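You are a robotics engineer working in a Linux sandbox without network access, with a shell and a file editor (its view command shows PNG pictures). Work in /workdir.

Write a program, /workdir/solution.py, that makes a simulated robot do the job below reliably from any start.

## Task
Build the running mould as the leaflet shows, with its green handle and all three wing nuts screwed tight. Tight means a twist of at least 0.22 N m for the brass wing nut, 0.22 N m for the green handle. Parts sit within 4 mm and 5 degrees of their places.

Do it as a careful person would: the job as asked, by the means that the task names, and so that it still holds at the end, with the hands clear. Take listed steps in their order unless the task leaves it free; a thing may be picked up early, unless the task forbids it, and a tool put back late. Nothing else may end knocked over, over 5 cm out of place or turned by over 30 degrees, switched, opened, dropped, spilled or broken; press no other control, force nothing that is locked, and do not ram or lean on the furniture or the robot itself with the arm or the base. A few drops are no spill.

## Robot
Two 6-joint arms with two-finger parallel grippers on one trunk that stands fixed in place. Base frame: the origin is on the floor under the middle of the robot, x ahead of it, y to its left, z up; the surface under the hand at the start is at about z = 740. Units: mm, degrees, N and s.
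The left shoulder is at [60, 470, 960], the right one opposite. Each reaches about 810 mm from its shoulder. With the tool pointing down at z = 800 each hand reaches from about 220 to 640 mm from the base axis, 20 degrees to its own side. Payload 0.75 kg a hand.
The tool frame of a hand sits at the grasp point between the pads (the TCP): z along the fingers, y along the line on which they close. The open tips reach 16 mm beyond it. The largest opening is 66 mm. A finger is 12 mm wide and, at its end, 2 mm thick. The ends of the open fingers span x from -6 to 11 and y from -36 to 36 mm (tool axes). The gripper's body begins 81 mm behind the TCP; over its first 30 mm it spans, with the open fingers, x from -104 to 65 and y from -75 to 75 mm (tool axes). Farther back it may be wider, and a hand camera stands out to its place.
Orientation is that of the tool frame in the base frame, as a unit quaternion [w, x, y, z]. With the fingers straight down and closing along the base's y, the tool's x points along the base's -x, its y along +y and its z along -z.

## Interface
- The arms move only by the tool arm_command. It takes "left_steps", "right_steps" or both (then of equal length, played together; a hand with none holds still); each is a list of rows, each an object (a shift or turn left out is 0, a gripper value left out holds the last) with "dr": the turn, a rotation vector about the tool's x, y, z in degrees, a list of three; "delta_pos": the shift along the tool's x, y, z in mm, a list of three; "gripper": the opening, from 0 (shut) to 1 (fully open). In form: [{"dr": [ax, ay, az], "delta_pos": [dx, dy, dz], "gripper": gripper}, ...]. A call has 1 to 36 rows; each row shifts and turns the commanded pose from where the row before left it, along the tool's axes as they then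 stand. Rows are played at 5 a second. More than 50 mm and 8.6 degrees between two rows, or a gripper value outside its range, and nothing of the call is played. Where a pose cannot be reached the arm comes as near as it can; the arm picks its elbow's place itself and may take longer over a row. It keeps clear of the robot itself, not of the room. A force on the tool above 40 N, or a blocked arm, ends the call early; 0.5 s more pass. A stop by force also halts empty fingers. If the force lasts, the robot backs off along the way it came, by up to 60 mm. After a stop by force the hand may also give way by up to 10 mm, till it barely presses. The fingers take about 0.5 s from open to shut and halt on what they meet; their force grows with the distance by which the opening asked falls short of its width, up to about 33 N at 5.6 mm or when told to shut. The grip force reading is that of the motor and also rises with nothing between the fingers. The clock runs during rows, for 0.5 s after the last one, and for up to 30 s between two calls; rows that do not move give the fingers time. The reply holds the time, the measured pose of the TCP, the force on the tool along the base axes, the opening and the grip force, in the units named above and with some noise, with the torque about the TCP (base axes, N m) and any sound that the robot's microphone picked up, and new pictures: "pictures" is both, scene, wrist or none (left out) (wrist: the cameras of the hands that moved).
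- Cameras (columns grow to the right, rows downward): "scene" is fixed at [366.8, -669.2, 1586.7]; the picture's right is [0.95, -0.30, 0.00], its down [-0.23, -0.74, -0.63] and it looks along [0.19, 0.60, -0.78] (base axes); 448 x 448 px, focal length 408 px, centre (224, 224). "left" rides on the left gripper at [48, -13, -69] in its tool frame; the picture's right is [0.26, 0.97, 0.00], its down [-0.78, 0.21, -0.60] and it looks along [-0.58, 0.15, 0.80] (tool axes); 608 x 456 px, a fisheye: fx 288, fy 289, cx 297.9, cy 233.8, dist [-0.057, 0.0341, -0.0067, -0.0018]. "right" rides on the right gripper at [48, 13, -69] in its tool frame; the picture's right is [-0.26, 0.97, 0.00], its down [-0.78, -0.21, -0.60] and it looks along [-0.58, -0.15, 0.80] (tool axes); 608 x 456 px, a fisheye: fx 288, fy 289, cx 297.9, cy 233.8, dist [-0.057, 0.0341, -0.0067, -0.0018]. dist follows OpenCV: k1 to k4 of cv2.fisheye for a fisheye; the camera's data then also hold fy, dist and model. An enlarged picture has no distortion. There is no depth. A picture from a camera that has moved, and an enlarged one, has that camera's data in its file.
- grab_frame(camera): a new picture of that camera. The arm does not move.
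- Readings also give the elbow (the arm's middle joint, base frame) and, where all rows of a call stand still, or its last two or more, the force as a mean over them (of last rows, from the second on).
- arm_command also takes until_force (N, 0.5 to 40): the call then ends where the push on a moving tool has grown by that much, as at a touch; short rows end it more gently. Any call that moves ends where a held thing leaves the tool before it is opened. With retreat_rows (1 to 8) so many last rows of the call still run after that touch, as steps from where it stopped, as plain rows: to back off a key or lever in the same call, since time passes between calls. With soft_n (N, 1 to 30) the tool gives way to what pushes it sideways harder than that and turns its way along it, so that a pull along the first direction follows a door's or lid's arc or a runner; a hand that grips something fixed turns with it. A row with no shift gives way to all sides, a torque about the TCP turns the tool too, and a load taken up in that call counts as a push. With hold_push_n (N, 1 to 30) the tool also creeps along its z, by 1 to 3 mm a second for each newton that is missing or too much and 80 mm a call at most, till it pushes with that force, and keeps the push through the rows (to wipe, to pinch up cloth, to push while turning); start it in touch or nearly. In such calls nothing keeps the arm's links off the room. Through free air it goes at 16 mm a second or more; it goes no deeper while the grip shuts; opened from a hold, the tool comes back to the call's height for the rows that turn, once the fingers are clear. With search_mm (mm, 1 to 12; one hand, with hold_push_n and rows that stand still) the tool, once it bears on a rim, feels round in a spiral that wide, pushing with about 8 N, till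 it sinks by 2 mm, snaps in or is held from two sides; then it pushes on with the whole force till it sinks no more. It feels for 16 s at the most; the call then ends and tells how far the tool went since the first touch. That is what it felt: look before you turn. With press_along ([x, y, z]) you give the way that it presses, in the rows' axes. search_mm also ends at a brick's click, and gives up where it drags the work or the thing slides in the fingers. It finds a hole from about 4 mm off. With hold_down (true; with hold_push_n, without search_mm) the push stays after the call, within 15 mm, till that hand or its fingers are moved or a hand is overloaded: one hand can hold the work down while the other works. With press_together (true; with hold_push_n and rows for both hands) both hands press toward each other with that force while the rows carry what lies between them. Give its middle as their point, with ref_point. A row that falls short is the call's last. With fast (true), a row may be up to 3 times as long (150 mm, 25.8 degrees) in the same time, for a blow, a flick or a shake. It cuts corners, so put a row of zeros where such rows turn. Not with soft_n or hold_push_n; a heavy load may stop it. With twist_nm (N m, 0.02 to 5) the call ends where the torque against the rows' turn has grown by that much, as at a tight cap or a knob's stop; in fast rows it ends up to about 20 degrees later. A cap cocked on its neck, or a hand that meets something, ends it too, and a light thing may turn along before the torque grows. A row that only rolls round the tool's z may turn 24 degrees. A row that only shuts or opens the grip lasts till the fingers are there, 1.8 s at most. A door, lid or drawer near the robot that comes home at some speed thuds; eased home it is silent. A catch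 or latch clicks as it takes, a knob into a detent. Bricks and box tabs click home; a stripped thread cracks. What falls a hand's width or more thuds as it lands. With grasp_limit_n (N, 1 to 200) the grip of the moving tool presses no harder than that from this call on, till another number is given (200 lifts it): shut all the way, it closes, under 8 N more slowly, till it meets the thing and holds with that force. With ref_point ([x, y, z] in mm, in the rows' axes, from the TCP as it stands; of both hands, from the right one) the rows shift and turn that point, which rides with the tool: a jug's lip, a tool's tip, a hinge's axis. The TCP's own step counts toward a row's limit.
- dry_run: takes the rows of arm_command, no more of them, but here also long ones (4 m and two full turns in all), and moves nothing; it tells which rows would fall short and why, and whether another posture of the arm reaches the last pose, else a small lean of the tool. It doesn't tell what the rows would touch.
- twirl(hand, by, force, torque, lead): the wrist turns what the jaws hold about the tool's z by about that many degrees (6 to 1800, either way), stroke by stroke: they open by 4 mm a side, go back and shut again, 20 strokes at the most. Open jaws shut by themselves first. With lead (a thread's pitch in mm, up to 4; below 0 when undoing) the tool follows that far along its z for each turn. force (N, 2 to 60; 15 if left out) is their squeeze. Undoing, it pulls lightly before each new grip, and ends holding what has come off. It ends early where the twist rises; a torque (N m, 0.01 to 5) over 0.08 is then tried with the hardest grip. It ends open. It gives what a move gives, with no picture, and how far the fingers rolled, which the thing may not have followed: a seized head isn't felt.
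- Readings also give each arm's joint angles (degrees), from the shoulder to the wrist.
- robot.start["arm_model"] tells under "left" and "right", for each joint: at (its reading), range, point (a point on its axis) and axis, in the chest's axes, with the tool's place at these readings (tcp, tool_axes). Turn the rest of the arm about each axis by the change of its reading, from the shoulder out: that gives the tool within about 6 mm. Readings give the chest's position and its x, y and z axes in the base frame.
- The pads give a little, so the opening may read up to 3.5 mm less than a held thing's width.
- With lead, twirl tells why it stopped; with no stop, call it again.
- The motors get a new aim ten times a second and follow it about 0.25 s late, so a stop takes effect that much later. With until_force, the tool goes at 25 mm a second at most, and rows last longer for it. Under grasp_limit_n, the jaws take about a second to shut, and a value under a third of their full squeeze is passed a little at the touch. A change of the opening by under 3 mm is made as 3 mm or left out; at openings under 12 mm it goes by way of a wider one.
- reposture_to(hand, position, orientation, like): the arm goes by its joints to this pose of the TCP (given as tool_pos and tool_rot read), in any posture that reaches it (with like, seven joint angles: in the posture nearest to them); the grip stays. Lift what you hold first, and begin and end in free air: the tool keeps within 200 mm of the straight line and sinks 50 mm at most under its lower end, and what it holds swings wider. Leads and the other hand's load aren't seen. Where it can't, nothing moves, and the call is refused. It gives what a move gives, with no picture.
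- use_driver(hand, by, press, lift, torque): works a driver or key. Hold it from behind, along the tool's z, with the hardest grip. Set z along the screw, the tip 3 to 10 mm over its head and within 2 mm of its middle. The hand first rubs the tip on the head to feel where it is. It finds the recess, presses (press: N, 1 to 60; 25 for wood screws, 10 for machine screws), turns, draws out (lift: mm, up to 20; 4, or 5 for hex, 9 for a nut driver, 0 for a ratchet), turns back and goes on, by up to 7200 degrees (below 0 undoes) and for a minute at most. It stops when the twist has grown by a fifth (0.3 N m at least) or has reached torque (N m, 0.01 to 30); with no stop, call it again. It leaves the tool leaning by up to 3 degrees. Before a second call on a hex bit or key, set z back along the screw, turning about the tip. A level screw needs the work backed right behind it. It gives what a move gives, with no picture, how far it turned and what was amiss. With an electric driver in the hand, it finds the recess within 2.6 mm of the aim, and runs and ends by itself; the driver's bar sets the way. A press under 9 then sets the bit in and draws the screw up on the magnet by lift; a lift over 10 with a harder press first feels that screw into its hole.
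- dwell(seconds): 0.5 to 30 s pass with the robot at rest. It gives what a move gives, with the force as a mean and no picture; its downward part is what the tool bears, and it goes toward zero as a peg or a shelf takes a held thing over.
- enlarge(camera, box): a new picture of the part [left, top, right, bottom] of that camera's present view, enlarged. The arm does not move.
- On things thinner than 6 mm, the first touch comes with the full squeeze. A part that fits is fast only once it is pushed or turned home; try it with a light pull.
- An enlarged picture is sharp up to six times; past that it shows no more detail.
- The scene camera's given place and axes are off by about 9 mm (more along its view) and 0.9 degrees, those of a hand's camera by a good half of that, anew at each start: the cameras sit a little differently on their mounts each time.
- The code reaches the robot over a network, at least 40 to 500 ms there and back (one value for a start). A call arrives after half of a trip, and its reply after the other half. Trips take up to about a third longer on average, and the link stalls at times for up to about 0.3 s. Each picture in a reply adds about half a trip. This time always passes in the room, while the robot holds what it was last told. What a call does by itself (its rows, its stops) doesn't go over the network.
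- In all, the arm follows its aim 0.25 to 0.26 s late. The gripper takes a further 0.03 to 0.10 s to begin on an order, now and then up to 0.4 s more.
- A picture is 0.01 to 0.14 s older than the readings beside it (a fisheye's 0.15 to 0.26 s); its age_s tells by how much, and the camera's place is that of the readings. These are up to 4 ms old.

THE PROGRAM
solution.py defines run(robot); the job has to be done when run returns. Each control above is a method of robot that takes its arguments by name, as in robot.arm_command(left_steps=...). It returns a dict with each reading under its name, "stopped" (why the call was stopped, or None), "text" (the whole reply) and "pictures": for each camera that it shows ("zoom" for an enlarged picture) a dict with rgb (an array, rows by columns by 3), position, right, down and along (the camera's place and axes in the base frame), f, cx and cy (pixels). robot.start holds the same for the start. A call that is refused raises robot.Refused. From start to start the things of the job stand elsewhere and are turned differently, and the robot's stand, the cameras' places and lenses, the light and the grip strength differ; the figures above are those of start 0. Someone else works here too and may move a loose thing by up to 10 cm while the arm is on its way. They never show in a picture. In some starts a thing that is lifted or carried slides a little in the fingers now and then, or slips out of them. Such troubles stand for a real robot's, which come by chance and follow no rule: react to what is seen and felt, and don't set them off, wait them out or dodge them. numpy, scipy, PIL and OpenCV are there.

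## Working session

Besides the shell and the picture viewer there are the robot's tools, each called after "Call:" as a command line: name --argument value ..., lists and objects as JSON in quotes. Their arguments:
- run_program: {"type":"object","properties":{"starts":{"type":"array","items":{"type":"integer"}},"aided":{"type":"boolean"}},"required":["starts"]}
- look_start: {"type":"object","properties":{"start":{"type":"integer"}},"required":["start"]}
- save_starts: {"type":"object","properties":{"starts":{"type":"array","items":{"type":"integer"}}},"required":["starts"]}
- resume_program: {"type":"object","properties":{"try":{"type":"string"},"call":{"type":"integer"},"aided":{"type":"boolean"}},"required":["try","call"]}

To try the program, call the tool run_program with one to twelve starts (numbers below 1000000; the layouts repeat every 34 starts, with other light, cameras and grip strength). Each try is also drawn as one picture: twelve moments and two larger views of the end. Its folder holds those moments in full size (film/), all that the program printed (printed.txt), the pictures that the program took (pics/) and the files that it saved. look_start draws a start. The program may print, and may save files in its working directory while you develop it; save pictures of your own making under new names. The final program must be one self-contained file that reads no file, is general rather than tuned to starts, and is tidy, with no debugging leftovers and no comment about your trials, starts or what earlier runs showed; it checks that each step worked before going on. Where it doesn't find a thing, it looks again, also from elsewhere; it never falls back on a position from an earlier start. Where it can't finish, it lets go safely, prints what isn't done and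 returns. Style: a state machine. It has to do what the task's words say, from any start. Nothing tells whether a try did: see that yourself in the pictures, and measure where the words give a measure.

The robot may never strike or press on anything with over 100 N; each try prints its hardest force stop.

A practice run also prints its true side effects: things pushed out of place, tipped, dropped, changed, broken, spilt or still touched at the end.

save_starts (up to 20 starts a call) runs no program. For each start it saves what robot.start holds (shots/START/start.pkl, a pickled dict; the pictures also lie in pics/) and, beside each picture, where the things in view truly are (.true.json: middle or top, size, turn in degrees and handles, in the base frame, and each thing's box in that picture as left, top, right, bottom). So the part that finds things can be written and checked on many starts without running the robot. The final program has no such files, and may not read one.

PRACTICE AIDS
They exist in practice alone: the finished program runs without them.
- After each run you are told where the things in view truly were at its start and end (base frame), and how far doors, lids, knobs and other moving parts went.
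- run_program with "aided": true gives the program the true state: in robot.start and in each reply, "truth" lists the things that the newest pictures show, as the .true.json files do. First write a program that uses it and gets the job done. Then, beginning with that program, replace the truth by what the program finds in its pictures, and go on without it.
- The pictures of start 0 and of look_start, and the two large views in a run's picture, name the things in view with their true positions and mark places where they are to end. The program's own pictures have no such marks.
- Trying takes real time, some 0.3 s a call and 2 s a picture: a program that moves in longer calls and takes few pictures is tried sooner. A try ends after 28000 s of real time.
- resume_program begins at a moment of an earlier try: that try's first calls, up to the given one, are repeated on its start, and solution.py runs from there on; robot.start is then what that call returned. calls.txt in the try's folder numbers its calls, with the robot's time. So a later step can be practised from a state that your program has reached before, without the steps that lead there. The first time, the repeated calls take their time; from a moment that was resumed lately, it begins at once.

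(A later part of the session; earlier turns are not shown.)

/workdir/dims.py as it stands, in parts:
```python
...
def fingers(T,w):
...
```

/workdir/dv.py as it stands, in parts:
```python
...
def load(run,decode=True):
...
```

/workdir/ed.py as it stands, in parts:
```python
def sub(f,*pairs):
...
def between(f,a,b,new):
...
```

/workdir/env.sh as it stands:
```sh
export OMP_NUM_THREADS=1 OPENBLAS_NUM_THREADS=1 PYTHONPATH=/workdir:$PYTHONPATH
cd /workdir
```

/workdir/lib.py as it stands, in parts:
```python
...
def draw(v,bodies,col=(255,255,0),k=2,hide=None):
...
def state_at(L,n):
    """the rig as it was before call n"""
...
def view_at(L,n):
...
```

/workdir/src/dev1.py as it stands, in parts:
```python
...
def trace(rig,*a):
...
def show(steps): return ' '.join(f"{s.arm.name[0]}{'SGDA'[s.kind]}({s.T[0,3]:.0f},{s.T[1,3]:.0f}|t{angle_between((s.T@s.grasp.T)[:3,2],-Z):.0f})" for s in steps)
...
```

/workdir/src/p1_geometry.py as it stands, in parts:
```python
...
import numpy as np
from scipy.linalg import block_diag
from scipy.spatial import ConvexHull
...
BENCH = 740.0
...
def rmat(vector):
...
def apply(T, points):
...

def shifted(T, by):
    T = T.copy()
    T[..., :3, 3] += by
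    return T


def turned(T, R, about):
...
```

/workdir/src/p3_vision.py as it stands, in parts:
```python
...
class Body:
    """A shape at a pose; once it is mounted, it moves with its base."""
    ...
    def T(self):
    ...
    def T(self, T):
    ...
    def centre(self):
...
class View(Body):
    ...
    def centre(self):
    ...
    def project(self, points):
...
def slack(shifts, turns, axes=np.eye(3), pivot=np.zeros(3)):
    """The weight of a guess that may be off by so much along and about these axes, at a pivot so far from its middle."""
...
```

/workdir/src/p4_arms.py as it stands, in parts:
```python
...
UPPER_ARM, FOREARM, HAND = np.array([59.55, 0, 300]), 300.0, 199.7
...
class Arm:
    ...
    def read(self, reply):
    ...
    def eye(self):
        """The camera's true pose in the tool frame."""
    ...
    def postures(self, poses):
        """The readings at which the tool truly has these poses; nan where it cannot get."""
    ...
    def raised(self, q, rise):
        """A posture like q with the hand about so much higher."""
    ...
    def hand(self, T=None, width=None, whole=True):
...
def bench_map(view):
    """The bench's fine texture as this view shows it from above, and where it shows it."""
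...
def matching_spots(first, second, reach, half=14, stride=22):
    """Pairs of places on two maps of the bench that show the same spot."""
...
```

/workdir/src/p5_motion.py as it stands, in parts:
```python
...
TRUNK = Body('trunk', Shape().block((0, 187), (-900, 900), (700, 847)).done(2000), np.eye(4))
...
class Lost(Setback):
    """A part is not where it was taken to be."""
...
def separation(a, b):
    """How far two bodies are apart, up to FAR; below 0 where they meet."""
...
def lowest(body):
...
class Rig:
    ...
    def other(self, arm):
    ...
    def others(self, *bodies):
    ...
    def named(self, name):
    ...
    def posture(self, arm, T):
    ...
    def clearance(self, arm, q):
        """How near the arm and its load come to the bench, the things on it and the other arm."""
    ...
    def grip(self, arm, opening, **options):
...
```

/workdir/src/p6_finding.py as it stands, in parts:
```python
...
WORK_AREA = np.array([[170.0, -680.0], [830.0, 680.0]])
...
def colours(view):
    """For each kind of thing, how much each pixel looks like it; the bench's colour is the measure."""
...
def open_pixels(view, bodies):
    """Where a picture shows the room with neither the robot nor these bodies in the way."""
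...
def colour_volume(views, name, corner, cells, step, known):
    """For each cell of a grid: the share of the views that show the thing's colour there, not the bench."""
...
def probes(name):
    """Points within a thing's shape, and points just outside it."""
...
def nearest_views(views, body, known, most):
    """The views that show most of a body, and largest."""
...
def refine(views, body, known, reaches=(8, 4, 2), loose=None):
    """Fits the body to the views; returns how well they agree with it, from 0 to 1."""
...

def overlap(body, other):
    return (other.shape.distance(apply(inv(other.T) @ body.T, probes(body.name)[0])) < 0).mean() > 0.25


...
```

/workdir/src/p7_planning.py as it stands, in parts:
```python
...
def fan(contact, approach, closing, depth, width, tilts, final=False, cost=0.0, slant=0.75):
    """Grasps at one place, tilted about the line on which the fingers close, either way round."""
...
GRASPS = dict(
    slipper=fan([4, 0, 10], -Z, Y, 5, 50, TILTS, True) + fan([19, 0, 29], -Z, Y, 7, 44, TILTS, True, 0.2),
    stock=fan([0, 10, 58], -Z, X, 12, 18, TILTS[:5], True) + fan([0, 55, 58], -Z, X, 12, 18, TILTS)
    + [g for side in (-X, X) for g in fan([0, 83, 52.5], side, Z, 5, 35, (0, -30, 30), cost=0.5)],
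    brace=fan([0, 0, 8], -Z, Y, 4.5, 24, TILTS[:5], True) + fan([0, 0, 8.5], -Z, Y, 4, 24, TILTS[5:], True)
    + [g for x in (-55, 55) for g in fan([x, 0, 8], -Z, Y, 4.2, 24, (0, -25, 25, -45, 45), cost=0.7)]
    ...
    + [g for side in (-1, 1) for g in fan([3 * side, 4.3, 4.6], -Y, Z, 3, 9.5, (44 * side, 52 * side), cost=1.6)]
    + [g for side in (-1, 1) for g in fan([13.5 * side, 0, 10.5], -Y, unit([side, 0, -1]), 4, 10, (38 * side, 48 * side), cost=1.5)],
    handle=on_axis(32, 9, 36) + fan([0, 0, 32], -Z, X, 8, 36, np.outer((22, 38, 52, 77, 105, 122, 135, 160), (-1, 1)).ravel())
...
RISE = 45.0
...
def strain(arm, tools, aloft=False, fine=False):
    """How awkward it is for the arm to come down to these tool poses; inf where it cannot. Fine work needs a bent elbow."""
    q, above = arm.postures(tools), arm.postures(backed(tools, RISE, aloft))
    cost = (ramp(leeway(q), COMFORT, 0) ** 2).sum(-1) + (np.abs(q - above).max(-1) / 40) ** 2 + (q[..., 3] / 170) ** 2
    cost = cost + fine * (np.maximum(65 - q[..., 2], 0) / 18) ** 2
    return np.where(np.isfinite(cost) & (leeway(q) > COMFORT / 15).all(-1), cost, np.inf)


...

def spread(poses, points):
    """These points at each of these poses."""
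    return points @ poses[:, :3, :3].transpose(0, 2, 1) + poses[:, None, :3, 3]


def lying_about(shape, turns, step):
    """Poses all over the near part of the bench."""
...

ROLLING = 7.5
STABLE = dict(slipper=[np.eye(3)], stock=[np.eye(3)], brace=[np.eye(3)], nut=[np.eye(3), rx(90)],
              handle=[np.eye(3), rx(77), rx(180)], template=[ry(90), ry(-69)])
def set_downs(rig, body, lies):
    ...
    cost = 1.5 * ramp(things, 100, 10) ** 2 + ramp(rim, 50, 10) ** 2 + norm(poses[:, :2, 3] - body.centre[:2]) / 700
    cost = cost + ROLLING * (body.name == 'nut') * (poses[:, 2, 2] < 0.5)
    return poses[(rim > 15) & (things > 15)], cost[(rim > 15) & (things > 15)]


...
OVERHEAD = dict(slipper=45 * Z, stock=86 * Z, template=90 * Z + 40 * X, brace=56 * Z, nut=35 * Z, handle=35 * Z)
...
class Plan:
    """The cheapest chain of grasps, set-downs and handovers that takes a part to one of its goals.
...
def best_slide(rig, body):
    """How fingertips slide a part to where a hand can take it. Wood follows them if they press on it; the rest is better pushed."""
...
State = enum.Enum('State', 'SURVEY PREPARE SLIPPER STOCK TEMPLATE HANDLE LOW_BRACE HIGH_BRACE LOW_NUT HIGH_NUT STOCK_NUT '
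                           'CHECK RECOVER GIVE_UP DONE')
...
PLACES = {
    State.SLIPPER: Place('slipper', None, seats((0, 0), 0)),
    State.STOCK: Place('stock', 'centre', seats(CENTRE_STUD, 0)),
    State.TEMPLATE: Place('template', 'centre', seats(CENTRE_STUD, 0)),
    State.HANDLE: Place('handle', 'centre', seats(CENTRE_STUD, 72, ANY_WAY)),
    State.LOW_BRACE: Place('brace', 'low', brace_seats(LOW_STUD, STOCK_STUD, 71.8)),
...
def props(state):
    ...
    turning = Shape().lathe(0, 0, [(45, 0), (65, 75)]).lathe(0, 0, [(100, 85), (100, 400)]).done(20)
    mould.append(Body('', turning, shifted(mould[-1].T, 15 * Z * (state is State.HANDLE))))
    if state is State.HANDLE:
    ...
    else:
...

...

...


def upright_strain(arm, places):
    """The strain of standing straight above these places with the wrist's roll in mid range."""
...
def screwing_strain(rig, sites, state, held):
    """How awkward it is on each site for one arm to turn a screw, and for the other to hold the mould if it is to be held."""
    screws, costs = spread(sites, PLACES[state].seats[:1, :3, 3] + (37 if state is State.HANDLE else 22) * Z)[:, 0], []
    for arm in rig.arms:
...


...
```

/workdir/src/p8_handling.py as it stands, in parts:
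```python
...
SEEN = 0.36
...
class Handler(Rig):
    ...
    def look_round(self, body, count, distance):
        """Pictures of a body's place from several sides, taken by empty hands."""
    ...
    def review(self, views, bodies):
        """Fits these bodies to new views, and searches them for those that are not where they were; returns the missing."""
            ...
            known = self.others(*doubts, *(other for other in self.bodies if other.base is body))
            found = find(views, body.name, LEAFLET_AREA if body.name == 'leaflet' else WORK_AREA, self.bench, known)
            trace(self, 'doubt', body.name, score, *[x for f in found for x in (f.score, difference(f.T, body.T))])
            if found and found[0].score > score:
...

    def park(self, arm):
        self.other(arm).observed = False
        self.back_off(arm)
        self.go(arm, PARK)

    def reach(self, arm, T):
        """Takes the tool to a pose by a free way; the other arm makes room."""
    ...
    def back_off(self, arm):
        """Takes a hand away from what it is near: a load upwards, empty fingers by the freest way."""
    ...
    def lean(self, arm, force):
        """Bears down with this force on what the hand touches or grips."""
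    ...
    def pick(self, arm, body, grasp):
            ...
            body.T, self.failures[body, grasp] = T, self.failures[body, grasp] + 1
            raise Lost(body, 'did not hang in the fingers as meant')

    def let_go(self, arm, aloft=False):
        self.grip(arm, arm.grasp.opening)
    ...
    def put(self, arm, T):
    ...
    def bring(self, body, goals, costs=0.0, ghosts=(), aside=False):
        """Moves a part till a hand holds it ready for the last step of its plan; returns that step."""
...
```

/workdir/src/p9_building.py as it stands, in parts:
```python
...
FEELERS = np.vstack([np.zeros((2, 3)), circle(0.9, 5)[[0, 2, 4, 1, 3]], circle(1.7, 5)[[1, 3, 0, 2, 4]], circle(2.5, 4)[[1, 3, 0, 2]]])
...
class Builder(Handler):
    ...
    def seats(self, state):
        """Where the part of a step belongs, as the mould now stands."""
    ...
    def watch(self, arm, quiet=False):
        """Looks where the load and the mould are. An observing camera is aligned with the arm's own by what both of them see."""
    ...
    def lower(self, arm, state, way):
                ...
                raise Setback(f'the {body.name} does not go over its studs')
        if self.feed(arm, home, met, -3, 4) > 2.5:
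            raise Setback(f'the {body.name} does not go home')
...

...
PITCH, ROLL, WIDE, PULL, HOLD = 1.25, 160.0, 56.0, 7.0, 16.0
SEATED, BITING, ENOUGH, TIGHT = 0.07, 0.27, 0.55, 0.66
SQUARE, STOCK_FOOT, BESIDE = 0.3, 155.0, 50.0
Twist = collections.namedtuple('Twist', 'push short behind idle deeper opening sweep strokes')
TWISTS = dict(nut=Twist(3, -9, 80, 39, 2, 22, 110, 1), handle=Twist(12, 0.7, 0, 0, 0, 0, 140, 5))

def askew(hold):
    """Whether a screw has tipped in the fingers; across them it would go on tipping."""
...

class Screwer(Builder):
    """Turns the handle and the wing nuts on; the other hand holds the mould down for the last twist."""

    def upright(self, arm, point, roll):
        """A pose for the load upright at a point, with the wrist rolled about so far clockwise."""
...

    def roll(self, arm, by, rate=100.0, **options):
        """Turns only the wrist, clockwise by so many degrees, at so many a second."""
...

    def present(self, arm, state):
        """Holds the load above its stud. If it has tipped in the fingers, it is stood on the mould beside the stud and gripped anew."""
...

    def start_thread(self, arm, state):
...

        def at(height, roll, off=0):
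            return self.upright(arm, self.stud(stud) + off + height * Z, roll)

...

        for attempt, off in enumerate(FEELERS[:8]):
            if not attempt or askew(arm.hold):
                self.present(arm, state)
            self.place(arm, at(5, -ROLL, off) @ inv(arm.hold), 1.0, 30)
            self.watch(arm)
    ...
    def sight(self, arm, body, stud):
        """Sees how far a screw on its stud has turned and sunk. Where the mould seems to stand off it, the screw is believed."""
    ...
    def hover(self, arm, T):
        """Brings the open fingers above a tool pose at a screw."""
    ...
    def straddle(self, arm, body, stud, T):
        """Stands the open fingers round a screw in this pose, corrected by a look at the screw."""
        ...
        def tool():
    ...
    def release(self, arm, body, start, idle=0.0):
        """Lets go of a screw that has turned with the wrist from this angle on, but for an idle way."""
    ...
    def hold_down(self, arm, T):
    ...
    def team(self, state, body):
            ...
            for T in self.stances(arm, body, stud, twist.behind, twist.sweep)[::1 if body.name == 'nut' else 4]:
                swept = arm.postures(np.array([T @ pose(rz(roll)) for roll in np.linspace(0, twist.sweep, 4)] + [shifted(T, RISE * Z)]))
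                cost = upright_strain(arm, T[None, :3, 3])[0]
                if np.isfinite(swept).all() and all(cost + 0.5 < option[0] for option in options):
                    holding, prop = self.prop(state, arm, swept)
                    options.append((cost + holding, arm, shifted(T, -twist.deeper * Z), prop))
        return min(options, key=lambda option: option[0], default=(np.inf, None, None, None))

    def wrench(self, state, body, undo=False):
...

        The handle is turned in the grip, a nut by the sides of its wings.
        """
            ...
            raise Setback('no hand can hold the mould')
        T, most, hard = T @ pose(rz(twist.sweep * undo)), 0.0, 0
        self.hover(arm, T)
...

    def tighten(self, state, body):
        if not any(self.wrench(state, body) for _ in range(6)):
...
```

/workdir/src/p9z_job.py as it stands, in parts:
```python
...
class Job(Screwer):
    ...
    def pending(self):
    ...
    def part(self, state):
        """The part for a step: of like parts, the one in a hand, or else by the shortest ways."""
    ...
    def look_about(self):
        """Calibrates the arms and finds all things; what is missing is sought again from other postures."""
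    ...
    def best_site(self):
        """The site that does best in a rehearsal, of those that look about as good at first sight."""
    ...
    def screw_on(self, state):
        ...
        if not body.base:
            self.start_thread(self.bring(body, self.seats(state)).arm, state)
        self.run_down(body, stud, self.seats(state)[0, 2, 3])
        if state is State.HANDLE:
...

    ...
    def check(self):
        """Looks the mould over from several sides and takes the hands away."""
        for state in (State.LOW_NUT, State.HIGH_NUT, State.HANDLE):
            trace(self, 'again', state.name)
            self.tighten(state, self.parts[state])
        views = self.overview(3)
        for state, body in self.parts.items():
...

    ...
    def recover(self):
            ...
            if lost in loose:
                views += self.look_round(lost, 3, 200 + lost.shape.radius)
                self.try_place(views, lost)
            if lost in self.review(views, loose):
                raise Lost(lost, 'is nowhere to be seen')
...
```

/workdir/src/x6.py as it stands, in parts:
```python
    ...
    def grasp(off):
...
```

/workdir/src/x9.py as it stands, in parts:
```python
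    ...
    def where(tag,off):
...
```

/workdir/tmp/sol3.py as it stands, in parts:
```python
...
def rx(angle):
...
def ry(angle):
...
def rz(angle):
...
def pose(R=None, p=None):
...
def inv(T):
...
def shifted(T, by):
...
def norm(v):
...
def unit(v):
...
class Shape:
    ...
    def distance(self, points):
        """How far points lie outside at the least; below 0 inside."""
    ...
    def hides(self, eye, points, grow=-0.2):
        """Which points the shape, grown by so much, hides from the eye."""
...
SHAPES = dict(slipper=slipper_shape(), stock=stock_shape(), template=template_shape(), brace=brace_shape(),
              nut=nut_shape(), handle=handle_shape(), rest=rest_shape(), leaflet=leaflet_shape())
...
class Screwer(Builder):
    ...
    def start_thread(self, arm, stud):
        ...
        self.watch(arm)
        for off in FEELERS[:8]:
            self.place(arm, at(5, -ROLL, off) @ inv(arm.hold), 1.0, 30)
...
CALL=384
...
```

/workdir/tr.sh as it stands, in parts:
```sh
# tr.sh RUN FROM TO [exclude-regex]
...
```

```bash
. /workdir/env.sh; cd /workdir; cp -r src tmp/src_046; python - <<'EOF'
from ed import *
sub('p9z','''        for state in (State.LOW_NUT, State.HIGH_NUT, State.HANDLE):
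            trace(self, 'again', state.name)
            self.tighten(state, self.parts[state])
''','',
"            self.start_thread(self.bring(body, self.seats(state)).arm, state)\n","            self.start_thread(state, body)\n",
'''                views += self.look_round(lost, 3, 200 + lost.shape.radius)
''','''                views += self.look_round(lost, 3, 200 + lost.shape.radius)
                self.review(views, [self.slipper])
''')
between('p9_',"    def present(self, arm, state):","        def at(height, roll, off=0):",'''    def present(self, state, body):
        """Holds a screw above its stud; returns the arm.

        If it has tipped in the fingers, it is gripped anew, where possible after standing it on the mould beside the stud.
        """
        stud = PLACES[state].stud
        for _ in range(6):
            arm = self.bring(body, self.seats(state)).arm
            self.reach(arm, self.upright(arm, self.stud(stud) + 25 * Z, -ROLL) @ inv(arm.hold))
            self.watch(arm)
            if not askew(arm.hold):
                return arm
            arm.grasp.final = False
            along = unit((self.stud('high' if stud == 'stock' else 'stock') - self.stud(stud)) * [1, 1, 0])
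            beside = self.upright(arm, self.seats(state)[0, :3, 3] + BESIDE * along, -ROLL)
            if strain(arm, beside @ np.array([inv(arm.hold), self.upright(arm, beside[:3, 3], 0) @ inv(beside) @ inv(arm.hold)])).max() < 5:
                self.put(arm, beside)
        raise Lost(body, 'does not stay upright in the fingers')

    def start_thread(self, state, body):
        """Sets a screw on its stud, turns it till its thread has taken, and opens the fingers."""
        stud, foot = PLACES[state].stud, np.zeros((1, 3))

''')
EOF
cat ed.py; grep -n "def present" -A28 src/p9_building.py
```

```text
def sub(f,*pairs):
    f='/workdir/src/'+f if '/' not in f else f
    import glob; f=glob.glob(f+'*')[0] if not f.endswith('.py') else f
    s=open(f).read()
    for a,b in zip(pairs[::2],pairs[1::2]):
        assert s.count(a)==1,(f,a,s.count(a)); s=s.replace(a,b)
    open(f,'w').write(s)
def between(f,a,b,new):
    import glob; f=glob.glob('/workdir/src/'+f+'*')[0]
    s=open(f).read(); i=s.index(a); j=s.index(b,i) if b else len(s); open(f,'w').write(s[:i]+new+s[j:])
232:    def present(self, state, body):
233-        """Holds a screw above its stud; returns the arm.
234-
235-        If it has tipped in the fingers, it is gripped anew, where possible after standing it on the mould beside the stud.
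236-        """
237-        stud = PLACES[state].stud
238-        for _ in range(6):
239-            arm = self.bring(body, self.seats(state)).arm
240-            self.reach(arm, self.upright(arm, self.stud(stud) + 25 * Z, -ROLL) @ inv(arm.hold))
241-            self.watch(arm)
242-            if not askew(arm.hold):
243-                return arm
244-            arm.grasp.final = False
245-            along = unit((self.stud('high' if stud == 'stock' else 'stock') - self.stud(stud)) * [1, 1, 0])
246-            beside = self.upright(arm, self.seats(state)[0, :3, 3] + BESIDE * along, -ROLL)
247-            if strain(arm, beside @ np.array([inv(arm.hold), self.upright(arm, beside[:3, 3], 0) @ inv(beside) @ inv(arm.hold)])).max() < 5:
248-                self.put(arm, beside)
249-        raise Lost(body, 'does not stay upright in the fingers')
250-
251-    def start_thread(self, state, body):
252-        """Sets a screw on its stud, turns it till its thread has taken, and opens the fingers."""
253-        stud, foot = PLACES[state].stud, np.zeros((1, 3))
254-
255-        def at(height, roll, off=0):
256-            return self.upright(arm, self.stud(stud) + off + height * Z, roll)
257-
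258-        def winding(height, first, last, off):
259-            return [self.posture(arm, at(height, roll, off) @ inv(arm.hold)) for roll in np.linspace(first, last, 17)[1:]]
260-
```

```bash
. /workdir/env.sh; cd /workdir; python - <<'EOF'
from ed import *
sub('p9_','''BESIDE * along, -ROLL)
            if strain(arm, beside @ np.array([inv(arm.hold), self.upright(arm, beside[:3, 3], 0) @ inv(beside) @ inv(arm.hold)])).max() < 5:
''','''BESIDE * along, -ROLL / 2)
            if strain(arm, beside @ inv(arm.hold)) + upright_strain(arm, beside[None, :3, 3] + 30 * Z)[0] < 12:
''',
"                self.present(arm, state)\n","                arm = self.present(state, body)\n",
"            if not attempt or askew(arm.hold):","            if arm is None or askew(arm.hold):",
"        stud, foot = PLACES[state].stud, np.zeros((1, 3))","        stud, foot, arm = PLACES[state].stud, np.zeros((1, 3)), None",
"        for attempt, off in enumerate(FEELERS[:8]):","        for off in FEELERS[:8]:",
'''                self.back_off(arm)
                if body.T[2, 3] < seat + 1.2:''','''                self.back_off(arm)
                self.sight(arm, body, stud)
                if body.T[2, 3] < seat + 1.2:''',
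"SEATED, BITING, ENOUGH, TIGHT = 0.07, 0.27, 0.55, 0.66","SEATED, BITING, FIRM, TIGHT = 0.07, 0.27, 0.46, 0.66",
"'push short behind idle deeper opening sweep strokes')","'push short behind idle deeper opening sweep strokes hard')",
"nut=Twist(3, -9, 80, 39, 2, 22, 110, 1), handle=Twist(12, 0.7, 0, 0, 0, 0, 140, 5))","nut=Twist(3, -9, 80, 39, 2, 22, 110, 1, 18), handle=Twist(12, 0.7, 0, 0, 12, 0, 140, 5, 8))",
'''                swept = arm.postures(np.array([T @ pose(rz(roll)) for roll in np.linspace(0, twist.sweep, 4)] + [shifted(T, RISE * Z)]))
''','''                T = shifted(T, -twist.deeper * Z)
                swept = arm.postures(np.array([T @ pose(rz(roll)) for roll in np.linspace(0, twist.sweep, 4)] + [shifted(T, RISE * Z)]))
''',
"options.append((cost + holding, arm, shifted(T, -twist.deeper * Z), prop))","options.append((cost + holding, arm, T, prop))")
between('p9_',"        T, most, hard = T @ pose(rz(twist.sweep * undo)), 0.0, 0","    def tighten(",'''        T, twists = T @ pose(rz(twist.sweep * undo)), [0.0, 0.0]

        def spent():
            return twists[-1] > TIGHT or sum(reading > BITING for reading in twists) >= twist.hard

        self.hover(arm, T)
        self.hold_down(self.other(arm), prop)
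        for _ in range(2 if undo else twist.strokes):
            self.straddle(arm, body, stud, T)
            self.grip(arm, twist.opening)
            self.lean(arm, twist.push * (not twist.opening))
            start, place = arm.q[5], arm.tool()[:2, 3]
            while not spent() and abs(arm.q[5] - start) < twist.sweep - 8 and norm(arm.tool()[:2, 3] - place) < WALK:
                if not self.other(arm).push:
                    self.lean(self.other(arm), HOLD)
                self.roll(arm, -22 if undo else 4 if arm.twist > BITING else 10, 25)
                twists.append(arm.twist)
                trace(self, 'twist', arm.side * (arm.q[5] - start), arm.twist, arm.width)
            trace(self, 'walked', arm.tool()[:2, 3] - place)
            self.release(arm, body, start, twist.idle)
            if spent() or tight(twists):
                break
        self.sight(arm, body, stud)
        self.back_off(arm)
        self.back_off(self.other(arm))
        return tight(twists)

''')
sub('p9_',"SQUARE, STOCK_FOOT, BESIDE = 0.3, 155.0, 50.0","SQUARE, STOCK_FOOT, BESIDE, WALK = 0.3, 155.0, 45.0, 3.0",
'''class Screwer(Builder):''','''def tight(twists):
    """Whether these readings of the wrist show a tight screw; they hold its friction and are noisy."""
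    return max(twists) > TIGHT or max(map(min, twists, twists[1:])) > FIRM


class Screwer(Builder):''',
"        The handle is turned in the grip, a nut by the sides of its wings.","        The handle is turned deep in the grip, till the fingers slip at the most; a nut by the sides of its wings.")
sub('p7',"15 * Z * (state is State.HANDLE))","3 * Z * (state is State.HANDLE))",
"(37 if state is State.HANDLE else 22) * Z)[:, 0]","(37 if state is State.HANDLE else 22) * Z)[:, 0]",
"ROLLING = 7.5\n","",
"nut=[np.eye(3), rx(90)],","nut=[np.eye(3), rx(90) @ rz(17)],",
"    cost = cost + ROLLING * (body.name == 'nut') * (poses[:, 2, 2] < 0.5)\n","",
'''    cost = cost + fine * (np.maximum(65 - q[..., 2], 0) / 18) ** 2
''','''    cost = cost + np.where(fine, np.maximum(65 - q[..., 2], 0) / 18, np.maximum(45 - q[..., 2], 0) / 14) ** 2
''',
'''    + [g for side in (-1, 1) for g in fan([13.5 * side, 0, 10.5]''','''    + fan([0, 0, 4.5], Z, Y, 4, 15, (0, -30, 30, -60, 60), cost=1.5)
    + [g for side in (-1, 1) for g in fan([13.5 * side, 0, 10.5]''')
EOF
cat > t_p.py <<'EOF'
"""python t_p.py RUN CALL : plan for the pending part from that state"""
from lib import *
L=dv.load(sys.argv[1],False)
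for n in sys.argv[2:]:
    r=state_at(L,int(n)); r.failures=collections.Counter(); st=r.pending(); b=r.part(st); t=time.time()
    p=Plan(r,b,r.seats(st)); print(st.name,round(p.total,1),show(p.steps),round(time.time()-t,1))
EOF
timeout 500 python t_p.py 046_start7 1172 1300; timeout 200 python t_p.py 046_start14 1177 1200; grep -E "\] nut [lr]" runs/046_start28/trace.txt | tail -n 8;  grep -E "\] nut [lr]" runs/046_start7/trace.txt | grep -m3 "\[11[7-9]"
```

```text
STOCK_NUT 18.6 rS(497,-271|t16) rA(413,-51|t36) lA(413,-51|t101) lD(340,160|t45) rD(340,160|t45) rD(500,-280|t45) rD(500,-280|t0) rG(491,-96|t0) 3.4
STOCK_NUT 18.6 rS(496,-270|t16) rA(413,-51|t36) lA(413,-51|t101) lD(340,160|t45) rD(340,160|t45) rD(500,-280|t45) rD(500,-280|t0) rG(491,-96|t0) 0.8
LOW_NUT 16.1 rS(548,-194|t2) rA(413,-51|t36) lA(413,-51|t101) lD(420,0|t45) rD(420,0|t0) rG(401,-81|t0) 3.8
LOW_NUT 16.1 rS(539,-149|t17) rA(413,-51|t36) lA(413,-51|t101) lD(420,0|t45) rD(420,0|t0) rG(401,-81|t0) 1.3
[1080] nut rS(388,-290|t46) rD(460,-320|t45) rD(460,-320|t0) rD(260,80|t0) lD(260,80|t0) lG(353,46|t0)
[1093] nut rD(460,-320|t45) rD(460,-320|t0) rD(260,80|t0) lD(260,80|t0) lG(353,46|t0)
[1103] nut rS(460,-320|t1) rD(260,80|t0) lD(260,80|t0) lG(353,46|t0)
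[1118] nut rG(353,46|t5)
[1343] nut rS(460,-239|t0) rD(260,80|t0) lD(260,80|t0) lG(353,45|t0)
[1355] nut rD(260,80|t0) lD(260,80|t0) lG(353,45|t0)
[1440] nut rS(460,-240|t2) rD(260,80|t0) lD(260,80|t0) lG(353,45|t0)
[1452] nut rD(260,80|t0) lD(260,80|t0) lG(353,45|t0)
[1171] nut rS(497,-271|t16) rD(495,-272|t0) rD(495,-272|t45) rD(500,-280|t45) rD(500,-280|t0) rG(491,-96|t0)
[1188] nut rD(495,-272|t2) rD(495,-272|t45) rD(500,-280|t45) rD(500,-280|t0) rG(491,-96|t0)
[1198] nut rS(496,-270|t16) rD(495,-272|t0) rD(495,-272|t45) rD(500,-280|t45) rD(500,-280|t0) rG(491,-96|t0)
```

```bash
. /workdir/env.sh; cd /workdir; python - <<'EOF'
from ed import *
sub('p6','''def overlap(body, other):''','''def find_tumbled(views, name, bench, known):
    """A part that has fallen against or onto something, in whatever pose: guesses at random are bettered step by step."""
    shape, (inner, outer), random = SHAPES[name], probes(name), np.random.default_rng(0)
    step, corner = 3.0, np.append(WORK_AREA[0], BENCH + 1.5)
    cells = tuple((np.append(WORK_AREA[1] - WORK_AREA[0], 130) / step).astype(int))
    volume = colour_volume(views, name, corner, cells, step, known)
    spots = np.argwhere(volume > max(0.7 * ndimage.uniform_filter(volume, 3).max(), 0.25)) * step + corner
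    spots = spots[bench.distance(spots) < 0]
    if not len(spots):
        return []

    def match(poses):
        index = np.moveaxis(spread(poses, np.vstack([inner, outer])) - corner, 2, 0) / step
        values = ndimage.map_coordinates(volume, index, order=1)
        return values[:, :len(inner)].mean(1) - 0.6 * values[:, len(inner):].mean(1)

    turns = Rotation.random(3000, rng=random).as_matrix()
    poses = np.array([pose(R, spot - R @ shape.centre) for R, spot in zip(turns, random.choice(spots, len(turns)))])
    poses = poses[np.argsort(-match(poses))[:60]]
    for size in np.repeat(np.geomspace(0.3, 0.03, 12), 6):
        moved = np.array([shifted(turned(T, rmat(random.normal(0, 60 * size, 3)), apply(T, shape.centre)),
                                  random.normal(0, shape.radius * size / 2, 3)) for T in poses])
        poses = np.where((match(moved) > match(poses))[:, None, None], moved, poses)
    twins = [Body(name, shape, T) for T in poses[np.argsort(-match(poses))[:30]]]
    for twin in twins:
        for reaches in ((12, 8, 4), (5, 3, 2, 2)):
            twin.score = refine(nearest_views(views, twin, known, 6), twin, known, reaches, slack(5, 15))
    best = max(twins, key=lambda twin: twin.score)
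    return [best] if best.score > 0.38 and lowest(best) > -3 and not any(overlap(best, other) for other in known) else []


def overlap(body, other):''')
sub('p7','''def spread(poses, points):
    """These points at each of these poses."""
    return points @ poses[:, :3, :3].transpose(0, 2, 1) + poses[:, None, :3, 3]


''','')
sub('p1','from scipy.linalg','from scipy import ndimage\nfrom scipy.linalg','def rx(','''def spread(poses, points):
    """These points at each of these poses."""
    return points @ poses[:, :3, :3].transpose(0, 2, 1) + poses[:, None, :3, 3]


def rx(''')
sub('p8','''self.bench, known)
            trace(self, 'doubt\'''','''self.bench, known)
            if not found and score < SEEN and body.name in GRASPS:
                found = find_tumbled(views, body.name, self.bench, known)
            trace(self, 'doubt\'''')
EOF
cat src/p1_geometry.py | sed -n 1,60p; cat > t_u.py <<'EOF'
"""python t_u.py RUN a b name : find_tumbled on the views between these calls"""
from lib import *
L=dv.load(sys.argv[1]); a,b=int(sys.argv[2]),int(sys.argv[3]); name=sys.argv[4]
V=[view_at(L,d['_n'])[0] for d in L if d['_name']=='grab_frame' and a<=d['_n']<=b]
r=state_at(L,b+1); lost=r.part(r.pending()) if len(sys.argv)<6 else r.named(name)[int(sys.argv[5])]
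known=r.others(lost); t=time.time()
f=find_tumbled(V,name,r.bench,known); print(len(V),time.time()-t)
for x in f:
    print(x.score,x.centre,x.T[2,:3],lowest(x))
    N=nearest_views(V,x,known,4); ims=[]
    for v in N:
        u=(v.project(x.centre[None])[0]*3).round().astype(int); h=int(60+x.shape.radius*3); ims.append(cv2.resize(cv2.copyMakeBorder(draw(v,[x],k=3,hide=known+[x]),h,h,h,h,0)[u[1]:u[1]+2*h,u[0]:u[0]+2*h],(300,300)))
    cv2.imwrite('tmp/a.png',np.hstack(ims)[...,::-1])
    lost.T=x.T; r.failures=collections.Counter(); p=Plan(r,lost,r.seats(r.pending())); print(p.total,show(p.steps))
    if not p.steps: w=best_slide(r,lost); print(w and w.by)
EOF
timeout 500 python t_u.py 046_start14 1232 1312 nut
```

```text
"""Builds the running mould of the leaflet with two soft arms and their hand cameras.

The program calibrates both arms on the bench's texture, finds the parts by fitting their
shapes to the pictures, and then runs a state machine with one state for each step of the job.
Lengths are in mm and angles in degrees; poses are 4 x 4 matrices in the base frame.
"""
import collections
import copy
import enum
import functools
import itertools

import cv2
import numpy as np
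from scipy import ndimage
from scipy.linalg import block_diag
from scipy.spatial import ConvexHull
from scipy.spatial.transform import Rotation

BENCH = 740.0
X, Y, Z = np.eye(3)


# ---------------------------------------------------------------- geometry

def spread(poses, points):
    """These points at each of these poses."""
    return points @ poses[:, :3, :3].transpose(0, 2, 1) + poses[:, None, :3, 3]


def rx(angle):
    c, s = np.cos(np.radians(angle)), np.sin(np.radians(angle))
    return np.array([[1, 0, 0], [0, c, -s], [0, s, c]])


def ry(angle):
    c, s = np.cos(np.radians(angle)), np.sin(np.radians(angle))
    return np.array([[c, 0, s], [0, 1, 0], [-s, 0, c]])


def rz(angle):
    c, s = np.cos(np.radians(angle)), np.sin(np.radians(angle))
    return np.array([[c, -s, 0], [s, c, 0], [0, 0, 1]])


def rmat(vector):
    return cv2.Rodrigues(np.radians(np.asarray(vector, float)))[0]


def rvec(R):
    return np.degrees(Rotation.from_matrix(R[:3, :3]).as_rotvec())


def pose(R=None, p=None):
    T = np.eye(4)
    if R is not None:
        T[:3, :3] = R
    if p is not None:
        T[:3, 3] = p
    return T
25 9.005568742752075
0.7446806649408491 [ 445.07 -236.41  747.91] [-0.01  1.    0.  ] -0.11696509191995119
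5.444934646953806 rS(455,-236|t45) rD(460,-240|t45) rD(460,-240|t0) rG(401,-82|t0)
```

```bash
. /workdir/env.sh; cd /workdir; python - <<'EOF'
from ed import *
s=open('src/p1_geometry.py').read()
sp='''def spread(poses, points):
    """These points at each of these poses."""
    return points @ poses[:, :3, :3].transpose(0, 2, 1) + poses[:, None, :3, 3]


'''
s=s.replace(sp,''); i=s.index('def shifted('); s=s[:i]+sp+s[i:]; open('src/p1_geometry.py','w').write(s)
EOF
timeout 500 python t_u.py 046_start14 1232 1312 nut 2
```

```text
25 8.871173858642578
0.42742410907061945 [ 423.13 -108.96  757.4 ] [-0.93 -0.35  0.12] -1.6618305414829138
18.570183749304945 rS(432,-113|t42) rA(338,12|t39) lA(338,12|t83) lD(420,0|t45) rD(420,0|t0) rG(401,-82|t0)
```

View /workdir/tmp/a.png

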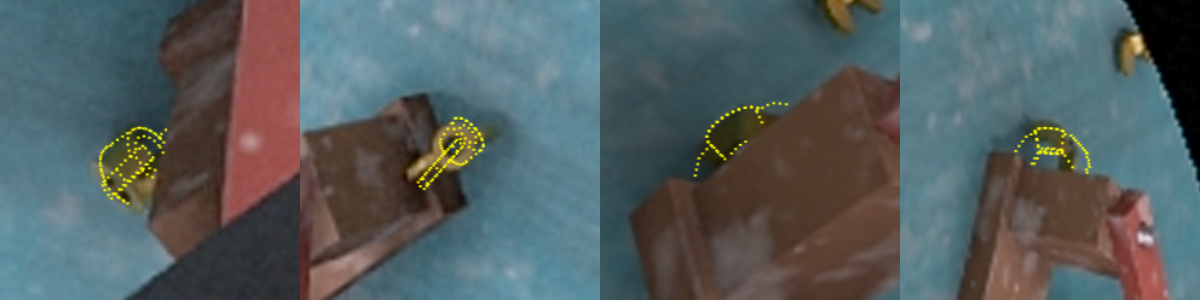

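```bash
. /workdir/env.sh; cd /workdir; python - <<'EOF'
from ed import *
between('p6',"    twins = [Body(name, shape, T) for T in poses[np.argsort(-match(poses))[:30]]]","def overlap(",'''    twins = [Body(name, shape, T) for T in poses[np.argsort(-match(poses))[:20]]]
    views, spot = nearest_views(views, twins[0], known, 6), twins[0].centre
    twins += [twins[0].at(pose(R, spot - R @ shape.centre)) for R in turns[:130 * (shape.radius < 40)]]
    for reaches, most in (((8, 5, 3), 25), ((5, 3, 2), 6), ((3, 2, 2), 1)):
        for twin in twins:
            twin.score = refine(views, twin, known, reaches, slack(5, 20))
        twins = sorted(twins, key=lambda twin: -twin.score * coverage(views, twin, known) ** 2)[:most]
    return [twin for twin in twins if twin.score > 0.38 and lowest(twin) > -3 and not any(overlap(twin, other) for other in known)]


def coverage(views, body, known):
    """Of what the views show in a body's colour round it: the share that the body accounts for."""
    hits = []
    for view in views:
        key = body.name, *known
        if key not in view.cache:
            view.cache[key] = view.rays(np.argwhere(colours(view)[body.name] * open_pixels(view, known) > 128)[::3, ::-1].astype(float))
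        towards, back = body.centre - view.centre, inv(body.T)
        rays = view.cache[key][norm(np.cross(view.cache[key], towards)) < 1.5 * body.shape.radius]
        if len(rays):
            hits.append(body.shape.hides(apply(back, view.centre), apply(back, view.centre + 2 * norm(towards) * rays), 1).mean())
    return float(np.mean(hits or [0]))


''')
EOF
timeout 500 python t_u.py 046_start14 1232 1312 nut 2
```

```text
25 10.937436819076538
0.4475017893929437 [ 423.4  -111.53  759.24] [-0.85 -0.01 -0.52] -1.2280175711858874
18.078311645920895 rS(431,-115|t29) rA(310,-2|t30) lA(310,-2|t98) lD(420,0|t45) rD(420,0|t0) rG(401,-82|t0)
```

View /workdir/tmp/a.png

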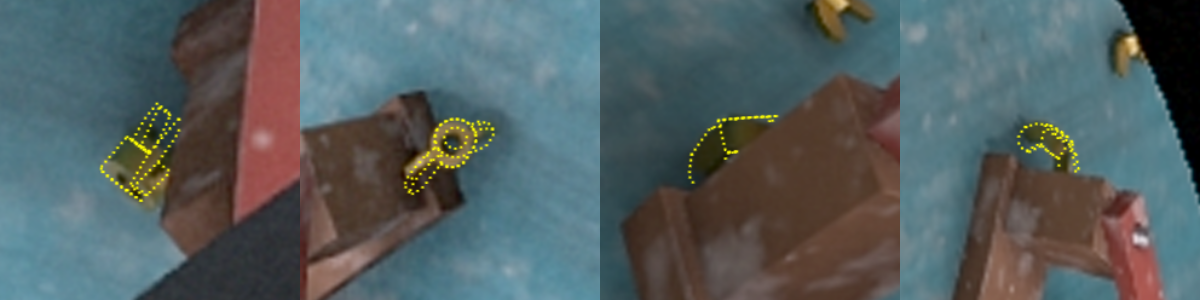

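```bash
. /workdir/env.sh; cd /workdir; bash tr.sh 046_start25 150 290 'feed|track' | head -20; bash tr.sh 046_start14 330 490 | cut -c1-150 | grep -v track | head -50
```

```text
[190] == TEMPLATE cpu 126 wall 638
[190] template lS(356,311|t9) lG(359,-8|t0)
[194] confirm template 0.97 [0.41 -0.85 0.81 -0.89 -0.55 0.06]
[198] confirm template 0.95 [1.16 -0.59 -0.45 -0.15 -0.97 0.11]
[204] inspect template 0.91 [-0.31 -0.93 -0.05 0.71 -0.04 -0.19] 22.80 
[204] template lG(359,-8|t1)
[204] Setback put_on:2634>lower:2188>reach:1852>go:1002>route:996 : no free way for the left arm
[204] == RECOVER cpu 128 wall 659
[241] doubt handle 0.19 0.70 [-3.44 -6.31 -0.38 -1.03 0.61 -8.8 ]
[241] == TEMPLATE cpu 132 wall 751
[241] template lG(360,-8|t1)
[244] inspect template 0.88 [0.65 -0.72 2.64 0.88 -0.41 0.19] 22.80 
[246] observer 6.79 [39.14 -221.22 89.73]
[249] inspect template 0.71 [-0.03 0.63 -0.5 -0.52 0.33 -0.01] 22.80 
[272] inspect template 0.73 [-0.01 -0.4 -0.29 0.33 0.15 -0.01] 22.80 
[345] in place? 0.03 [0.23 0.63 0.66]
[345] == STOCK cpu 226 wall 1053
[345] stock lS(375,167|t1) lG(315,-6|t0)
[349] confirm stock 0.85 [-0.73 -0.07 -0.07 -0.01 -0.07 0.14]
[352] confirm stock 0.79 [-0.11 0.17 -0.11 0.14 -0.11 0.06]
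[358] inspect stock 0.70 [-0.97 0.2 1.48 0.23 -0.51 0.1 ] 17.30 
[361] inspect stock 0.72 [-0.21 0.09 0.07 -0.06 -0.15 0.06] 17.30 [-0.41 0. 1.36]
[361] stock lG(315,-6|t0)
[364] inspect stock 0.78 [3.57 -0.07 -1.53 -0.33 3.11 -0.1 ] 17.30 [-0.41 0. 1.36]
[367] inspect stock 0.77 [0.01 0.02 -0. -0.02 -0.01 0. ] 17.30 [-0.41 0. 1.36]
[370] feed [1.3 -0.2 65.3] tip 0.0
[373] feed [0.1 0.7 63.4] tip 0.0
[376] feed [0.5 -0.6 63.4] tip 0.0
[379] feed [-1. 0.6 63.5] tip 0.0
[382] inspect stock 0.77 [-0. -0. 0.01 0.01 -0. 0. ] 17.30 [-0.41 0. 1.36]
[385] feed [-0.4 0.2 63.3] tip 0.0
[388] feed [0.8 0.1 63.4] tip 1.8
[391] feed [-1.6 0.5 63.4] tip 1.9
[394] inspect stock 0.78 [-0. 0.01 -0.01 -0. 0.01 0.01] 17.30 [-0.41 0. 1.36]
[397] feed [-0.2 0.7 63.3] tip 0.0
[400] feed [0.3 -0.3 64. ] tip 0.0
[403] feed [-1.4 0.5 63.3] tip 0.1
[406] inspect stock 0.77 [-0.13 0.01 0.06 0.01 -0.07 0.03] 17.30 [-0.41 0. 1.36]
[409] feed [0.1 0. 63.4] tip 0.2
[412] feed [-1. 0.6 63.3] tip 0.2
[415] feed [-1. 0.5 63.2] tip 0.7
[418] inspect stock 0.79 [-0.04 0.01 -0. -0.01 -0.03 0.01] 17.30 [-0.41 0. 1.36]
[421] feed [0.8 1.8 63.6] tip 0.0
[424] feed [-0.6 1.8 63.5] tip 0.1
[427] inspect stock 0.79 [0.02 0.01 0.02 0. 0. 0. ] 17.30 [-0.41 0. 1.36]
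[430] feed [-1.3 -1.2 63.2] tip 0.1
[433] feed [-1. -1.9 58.5] tip 0.5
[436] feed [-1. -1.9 54.8] tip 0.5
[439] feed [0.7 -1.7 50. ] [0.7 -1.7 49.9] tip 0.0
[442] feed [-0.6 -1. 44.6] [-0.6 -1. 44.6] tip 0.0
[445] feed [1.1 -1. 38.9] [1.1 -1. 38.9] tip 0.0
[448] feed [0.7 -1. 33.5] [0.7 -1. 33.4] tip 0.1
[451] feed [-0.6 -1. 28.8] [-0.6 -1. 28.8] tip 0.1
[454] feed [-0.4 -1.4 26.7] [-0.4 -1.4 26.7] tip 0.1
[457] feed [0.6 -1.3 23.9] [0.6 -1.3 23.8] tip 0.1
[460] feed [0.6 -1.5 21.9] [0.6 -1.5 21.9] tip 0.0
[463] feed [-0.4 -1.2 20.3] [-0.3 -1.2 20.3] tip 0.1
[466] feed [0.6 -1.5 17.8] [0.5 -1.5 17.7] tip 0.1
[469] feed [-0.4 -1.1 16.1] [-0.4 -1.1 16.1] tip 0.1
[472] feed [0.7 -1.6 10.5] [0.7 -1.6 10.4] tip 0.1
[475] feed [-0.3 -1.2 6.6] [-0.3 -1.2 6.6] tip 0.1
[478] feed [-1.5 -1.3 3.1] [-1.4 -1.3 3. ] tip 0.3
[481] feed [-1.7 -1.4 3.2] [-1.6 -1.4 3.1] tip 0.7
[484] feed [-1.4 -1.2 2.7] [-1.4 -1.2 2.5] tip 1.1
[484] Setback put_on:2634>lower:2209 : the stock does not go home
```

```bash
. /workdir/env.sh; cd /workdir; python - <<'EOF'
from ed import *
sub('p9_',"met, -3, 4) > 2.5:","met, -3, 4) > 3.5:")
from lib import *
L=dv.load('046_start25',False)
r=state_at(L,205); a=r.arms[0]
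goal=r.posture(a,r.seats(State.TEMPLATE)[0]@pose(None,OVERHEAD['template'])@inv(a.hold))
print(a.q,goal,r.arms[1].q,r.clearance(a,a.q),r.clearance(a,goal))
for rise in (0,50,100,170):
    path=[a.q]+([a.raised(a.q,rise),a.raised(goal,rise)] if rise else [])+[goal]
    print(rise,[[round(r.clearance(a,q)) for q in np.linspace(p,n,7)] for p,n in zip(path,path[1:])])
for q in (a.q,a.raised(a.q,100)):
    T=a.tool(q); m=[a.hand(T),a.load.at(T@a.hold)]
    print(T[:3,3],[(b.name,[round(separation(x,b)) for x in m]) for b in r.others(a.load)+[TRUNK] if min(separation(x,b) for x in m)<40], (ry(q[1]) @ (UPPER_ARM + ry(q[2]) @ Z * FOREARM))[0])
EOF
```

```text
[  6.18   7.71 121.81  16.19  45.29  54.49] [47.4  58.06 24.29  4.11 96.47 97.43] [-29.72 -34.89 119.57  -0.17  90.35   0.41] 2.239516258239746 40.0
0 [[2, 10, 40, 22, 15, 33, 40]]
50 [[2, 1, 0, 3, 10, 17, 25], [25, 38, 40, 40, 40, 40, 39], [39, 34, 37, 37, 38, 38, 40]]
100 [[2, 0, 10, 25, 38, 40, 40], [40, 40, 40, 40, 40, 40, 40], [40, 40, 40, 39, 37, 38, 40]]
170 [[2, 6, 30, 40, 40, 40, 40], [40, 40, 40, 40, 40, 40, 40], [40, 40, 40, 40, 34, 37, 40]]
[398.09 393.29 861.64] [('rest', [40, 2])] 330.676334817505
[355.14 390.49 956.77] [] 286.3697630930399
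```

```bash
. /workdir/env.sh; cd /workdir; python - <<'EOF'
from ed import *
sub('p8',"""            raise Lost(body, 'did not hang in the fingers as meant')
""","""            raise Lost(body, 'did not hang in the fingers as meant')
        self.back_off(arm)
""")
EOF
cat tall.sh; cat tsim.py; ls tmp/s_all | head -3; free -m
```

```text
. /workdir/env.sh
(timeout 1500 python tsim.py "n%2==0 and ${1:-True}" > tmp/s1 2>&1 & timeout 1500 python tsim.py "n%2==1 and ${1:-True}" > tmp/s2 2>&1; wait); cat tmp/s1 tmp/s2 | sort -n
"""kinematic dry run of the planning on the surveyed layouts"""
from lib import *
class Sim(Job):
    def pick(s,arm,body,grasp): arm.load,arm.hold,arm.grasp=body,inv(grasp.T),grasp; s.log+='p'
    def put(s,arm,T): arm.load.T=T; arm.load=None; s.log+='d'
    def hand_over(s,giver,T,taker,grasp): b=giver.load; b.T=T; giver.load=None; taker.load,taker.hold,taker.grasp=b,inv(grasp.T),grasp; s.log+='H'
    def bring(s,body,goals,costs=0.0,ghosts=(),aside=False):
        P=Plan(s,body,goals,costs,ghosts,aside)
        if not P.steps: s.slide(body); P=Plan(s,body,goals,costs,ghosts,aside)
        s.log+=f' {body.name[:2]}{"~" if aside else ""}{P.total:.0f}'
        if V: print(body.name,aside,round(P.total,1),show(P.steps))
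        if not P.steps: raise Stuck(body)
        step=P.steps[-1]; s.log+=''.join('p-dH'[x.kind] for x in P.steps[:-1]).replace('dp','d').replace('HH','H')[1:]
        step.arm.load,step.arm.hold,step.arm.grasp=body,inv(step.grasp.T),step.grasp
        return step
    def put(s,arm,T): arm.load.T=T; arm.load=None
    def lower(s,arm,state,way): b=arm.load; arm.load=None; s.mount(b,s.seats(state)[way]); s.log+=arm.name[0]
    def start_thread(s,arm,stud): b=arm.load; arm.load=None; s.mount(b,pose(rz(s.random.uniform(0,360)),s.stud(stud)-7*Z)); s.log+=arm.name[0]
    def slide(s,body):
        w=best_slide(s,body)
        if not w: raise Stuck(body)
        c=picking_cost(s,body,s.others(body)); body.T=shifted(body.T,w[2]); s.failures[body]+=1; s.log+=f' {"PRESS" if w[3] else "PUSH"}-{body.name[:2]}({c:.1f}>{picking_cost(s,body,s.others(body)):.1f},{norm(w[2]):.0f})'
    def run_down(s,*a): pass
    def wrench(s,state,body,undo=False):
        c,arm,T,prop=s.team(state,body); s.log+=f'[{c:.1f}]'; return True
    def clamp(s,h): s.wrench(State.HANDLE,h)
V='-v' in sys.argv
def trace(rig,*a):
    if a[0]=='site?': rig.log+=f'<{a[1][0]:.0f},{a[1][1]:.0f},{a[2]:.0f}:{a[3]:.0f}+{a[4]:.0f}>'
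for run in RUNS:
    n=int(run.split('start')[1])
    if not eval(sys.argv[1]): continue
    t=time.time(); rig=rig_of(run); rig.__class__=Sim; rig.__dict__.update(site=None,trouble=None,parts={},finished={State.SURVEY},setbacks=collections.Counter(),log='')
    for a in rig.arms: a.push=0.0
    try:
        rig.prepare(); rig.set_slipper(); rig.log+=' |'
        for st,p in PLACES.items():
            if p.stud: (rig.screw_on if p.part in SCREWS else rig.put_on)(st)
    except Setback as e:
        rig.log+=f' !!! {e}'
        if p.part=='nut':
            b=rig.part(st); P=Plan(rig,b,rig.seats(st)); print(st,b.T[:3,3],b.T[2,2],rig.seats(st)[0,:3,3])
            for k in (0,1): print(k,[f'{P.cost[k,P.kind==kind].min():.1f}' for kind in range(4)],len(P.checked), [round(float(tightness(rig.arms[k],T@GRASPS['nut'][0].T,58,rig.others(b))),1) for T in rig.seats(st)])
    print(n,f'{time.time()-t:.0f}s',rig.site[:2,3].round(),round(azimuth(rig.site[:3,0])),rig.log,flush=True)
tmp/s_all
               total        used        free      shared  buff/cache   available
Mem:            3984         394        3202          13         639        3589
Swap:              0           0           0
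```

```bash
. /workdir/env.sh; cd /workdir; sed -n '/^def calibrate/,$p' src/p4_arms.py; python - <<'EOF'
s=open('t_m.py').read()
s=s.replace("j.look_about()","import lib; lib.calibrate=calibrate; lib.find=find; lib.trace=trace\nj.look_about()").replace("j.site=j.best_site(); mem('site')","")
open('t_m.py','w').write(s)
EOF
timeout 560 python t_m.py
```

```text
def calibrate(arms, views):
    """Finds the arms' errors from the bench's texture; tells whether the views then agree."""
    for reach in (52, 36, 12, 4):
        maps = [bench_map(view) for view in views]
        shown = np.array([m[1][::16, ::16].ravel() for m in maps])
        overlap = shown @ shown.T * (1 - np.eye(len(views)))
        across = overlap * [[a.arm is not b.arm for a in views] for b in views]
        pairs = {tuple(sorted((i, j))) for table, most in ((overlap, 5), (across, 2))
                 for i, row in enumerate(table) for j in np.argsort(-row)[:most] if row[j] > 20}
        spots = {(i, j): matching_spots(maps[i], maps[j], reach) for i, j in pairs}
        matches = [(i, j, views[i].project(s[:, 0]), views[j].project(s[:, 1])) for (i, j), s in spots.items() if s is not None]
        if not matches:
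            return False
        for width in (reach, reach / 2, reach / 4, 2, 1):
            misses = adjust(arms, views, matches, width)
    for view in views:
        view.blinds = [view.arm.hand(view.T @ inv(view.arm.eye()), view.width, False)]
    linked = {k for match in matches for k in match[:2]}
    return np.median(misses) < 0.5 and len(linked) > 0.7 * len(views)


import peak 85 now ['42240', '45172'] 0
log peak 94 now ['52368', '45172'] 0
survey peak 118 now ['73356', '48112'] 1
cal peak 419 now ['73888', '55820'] 17
leaflet peak 419 now ['173720', '56700'] 21
stock peak 419 now ['194064', '56700'] 25
slipper peak 419 now ['212508', '56700'] 30
brace peak 419 now ['212508', '56700'] 33
template peak 419 now ['233048', '56700'] 53
rest peak 419 now ['253836', '56700'] 57
handle peak 419 now ['257388', '56700'] 61
nut peak 419 now ['257388', '56700'] 65
look peak 419 now ['194588', '56700'] 65
```

```bash
. /workdir/env.sh; cd /workdir; python - <<'EOF'
from ed import *
between('p4',"def calibrate(arms, views):","        if not matches:",'''def matching_pixels(views, reach):
    """For pairs of views that overlap: their numbers, and the pixels in each that show the same spots of the bench."""
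    maps = [bench_map(view) for view in views]
    shown = np.array([m[1][::16, ::16].ravel() for m in maps])
    overlap = shown @ shown.T * (1 - np.eye(len(views)))
    across = overlap * [[a.arm is not b.arm for a in views] for b in views]
    pairs = {tuple(sorted((i, j))) for table, most in ((overlap, 5), (across, 2))
             for i, row in enumerate(table) for j in np.argsort(-row)[:most] if row[j] > 20}
    spots = {(i, j): matching_spots(maps[i], maps[j], reach) for i, j in pairs}
    return [(i, j, views[i].project(s[:, 0]), views[j].project(s[:, 1])) for (i, j), s in spots.items() if s is not None]


def calibrate(arms, views):
    """Finds the arms' errors from the bench's texture; tells whether the views then agree."""
    for reach in (52, 36, 12, 4):
        matches = matching_pixels(views, reach)
''')
EOF
timeout 300 python t_m.py | tail -n 11; nohup bash tall.sh "n in (2,3,7,13,14,20,21,26,28,31,32,33)" > tmp/s_14 2>&1 &
```

```text
survey peak 118 now ['73316', '48152'] 1
cal peak 286 now ['73844', '55828'] 16
leaflet peak 286 now ['173684', '56708'] 21
stock peak 286 now ['194024', '56708'] 26
slipper peak 286 now ['212468', '56708'] 33
brace peak 286 now ['212468', '56708'] 35
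template peak 303 now ['234012', '56708'] 50
rest peak 304 now ['254800', '56708'] 54
handle peak 307 now ['258352', '56708'] 59
nut peak 307 now ['258352', '56708'] 64
look peak 307 now ['195552', '56708'] 64
```

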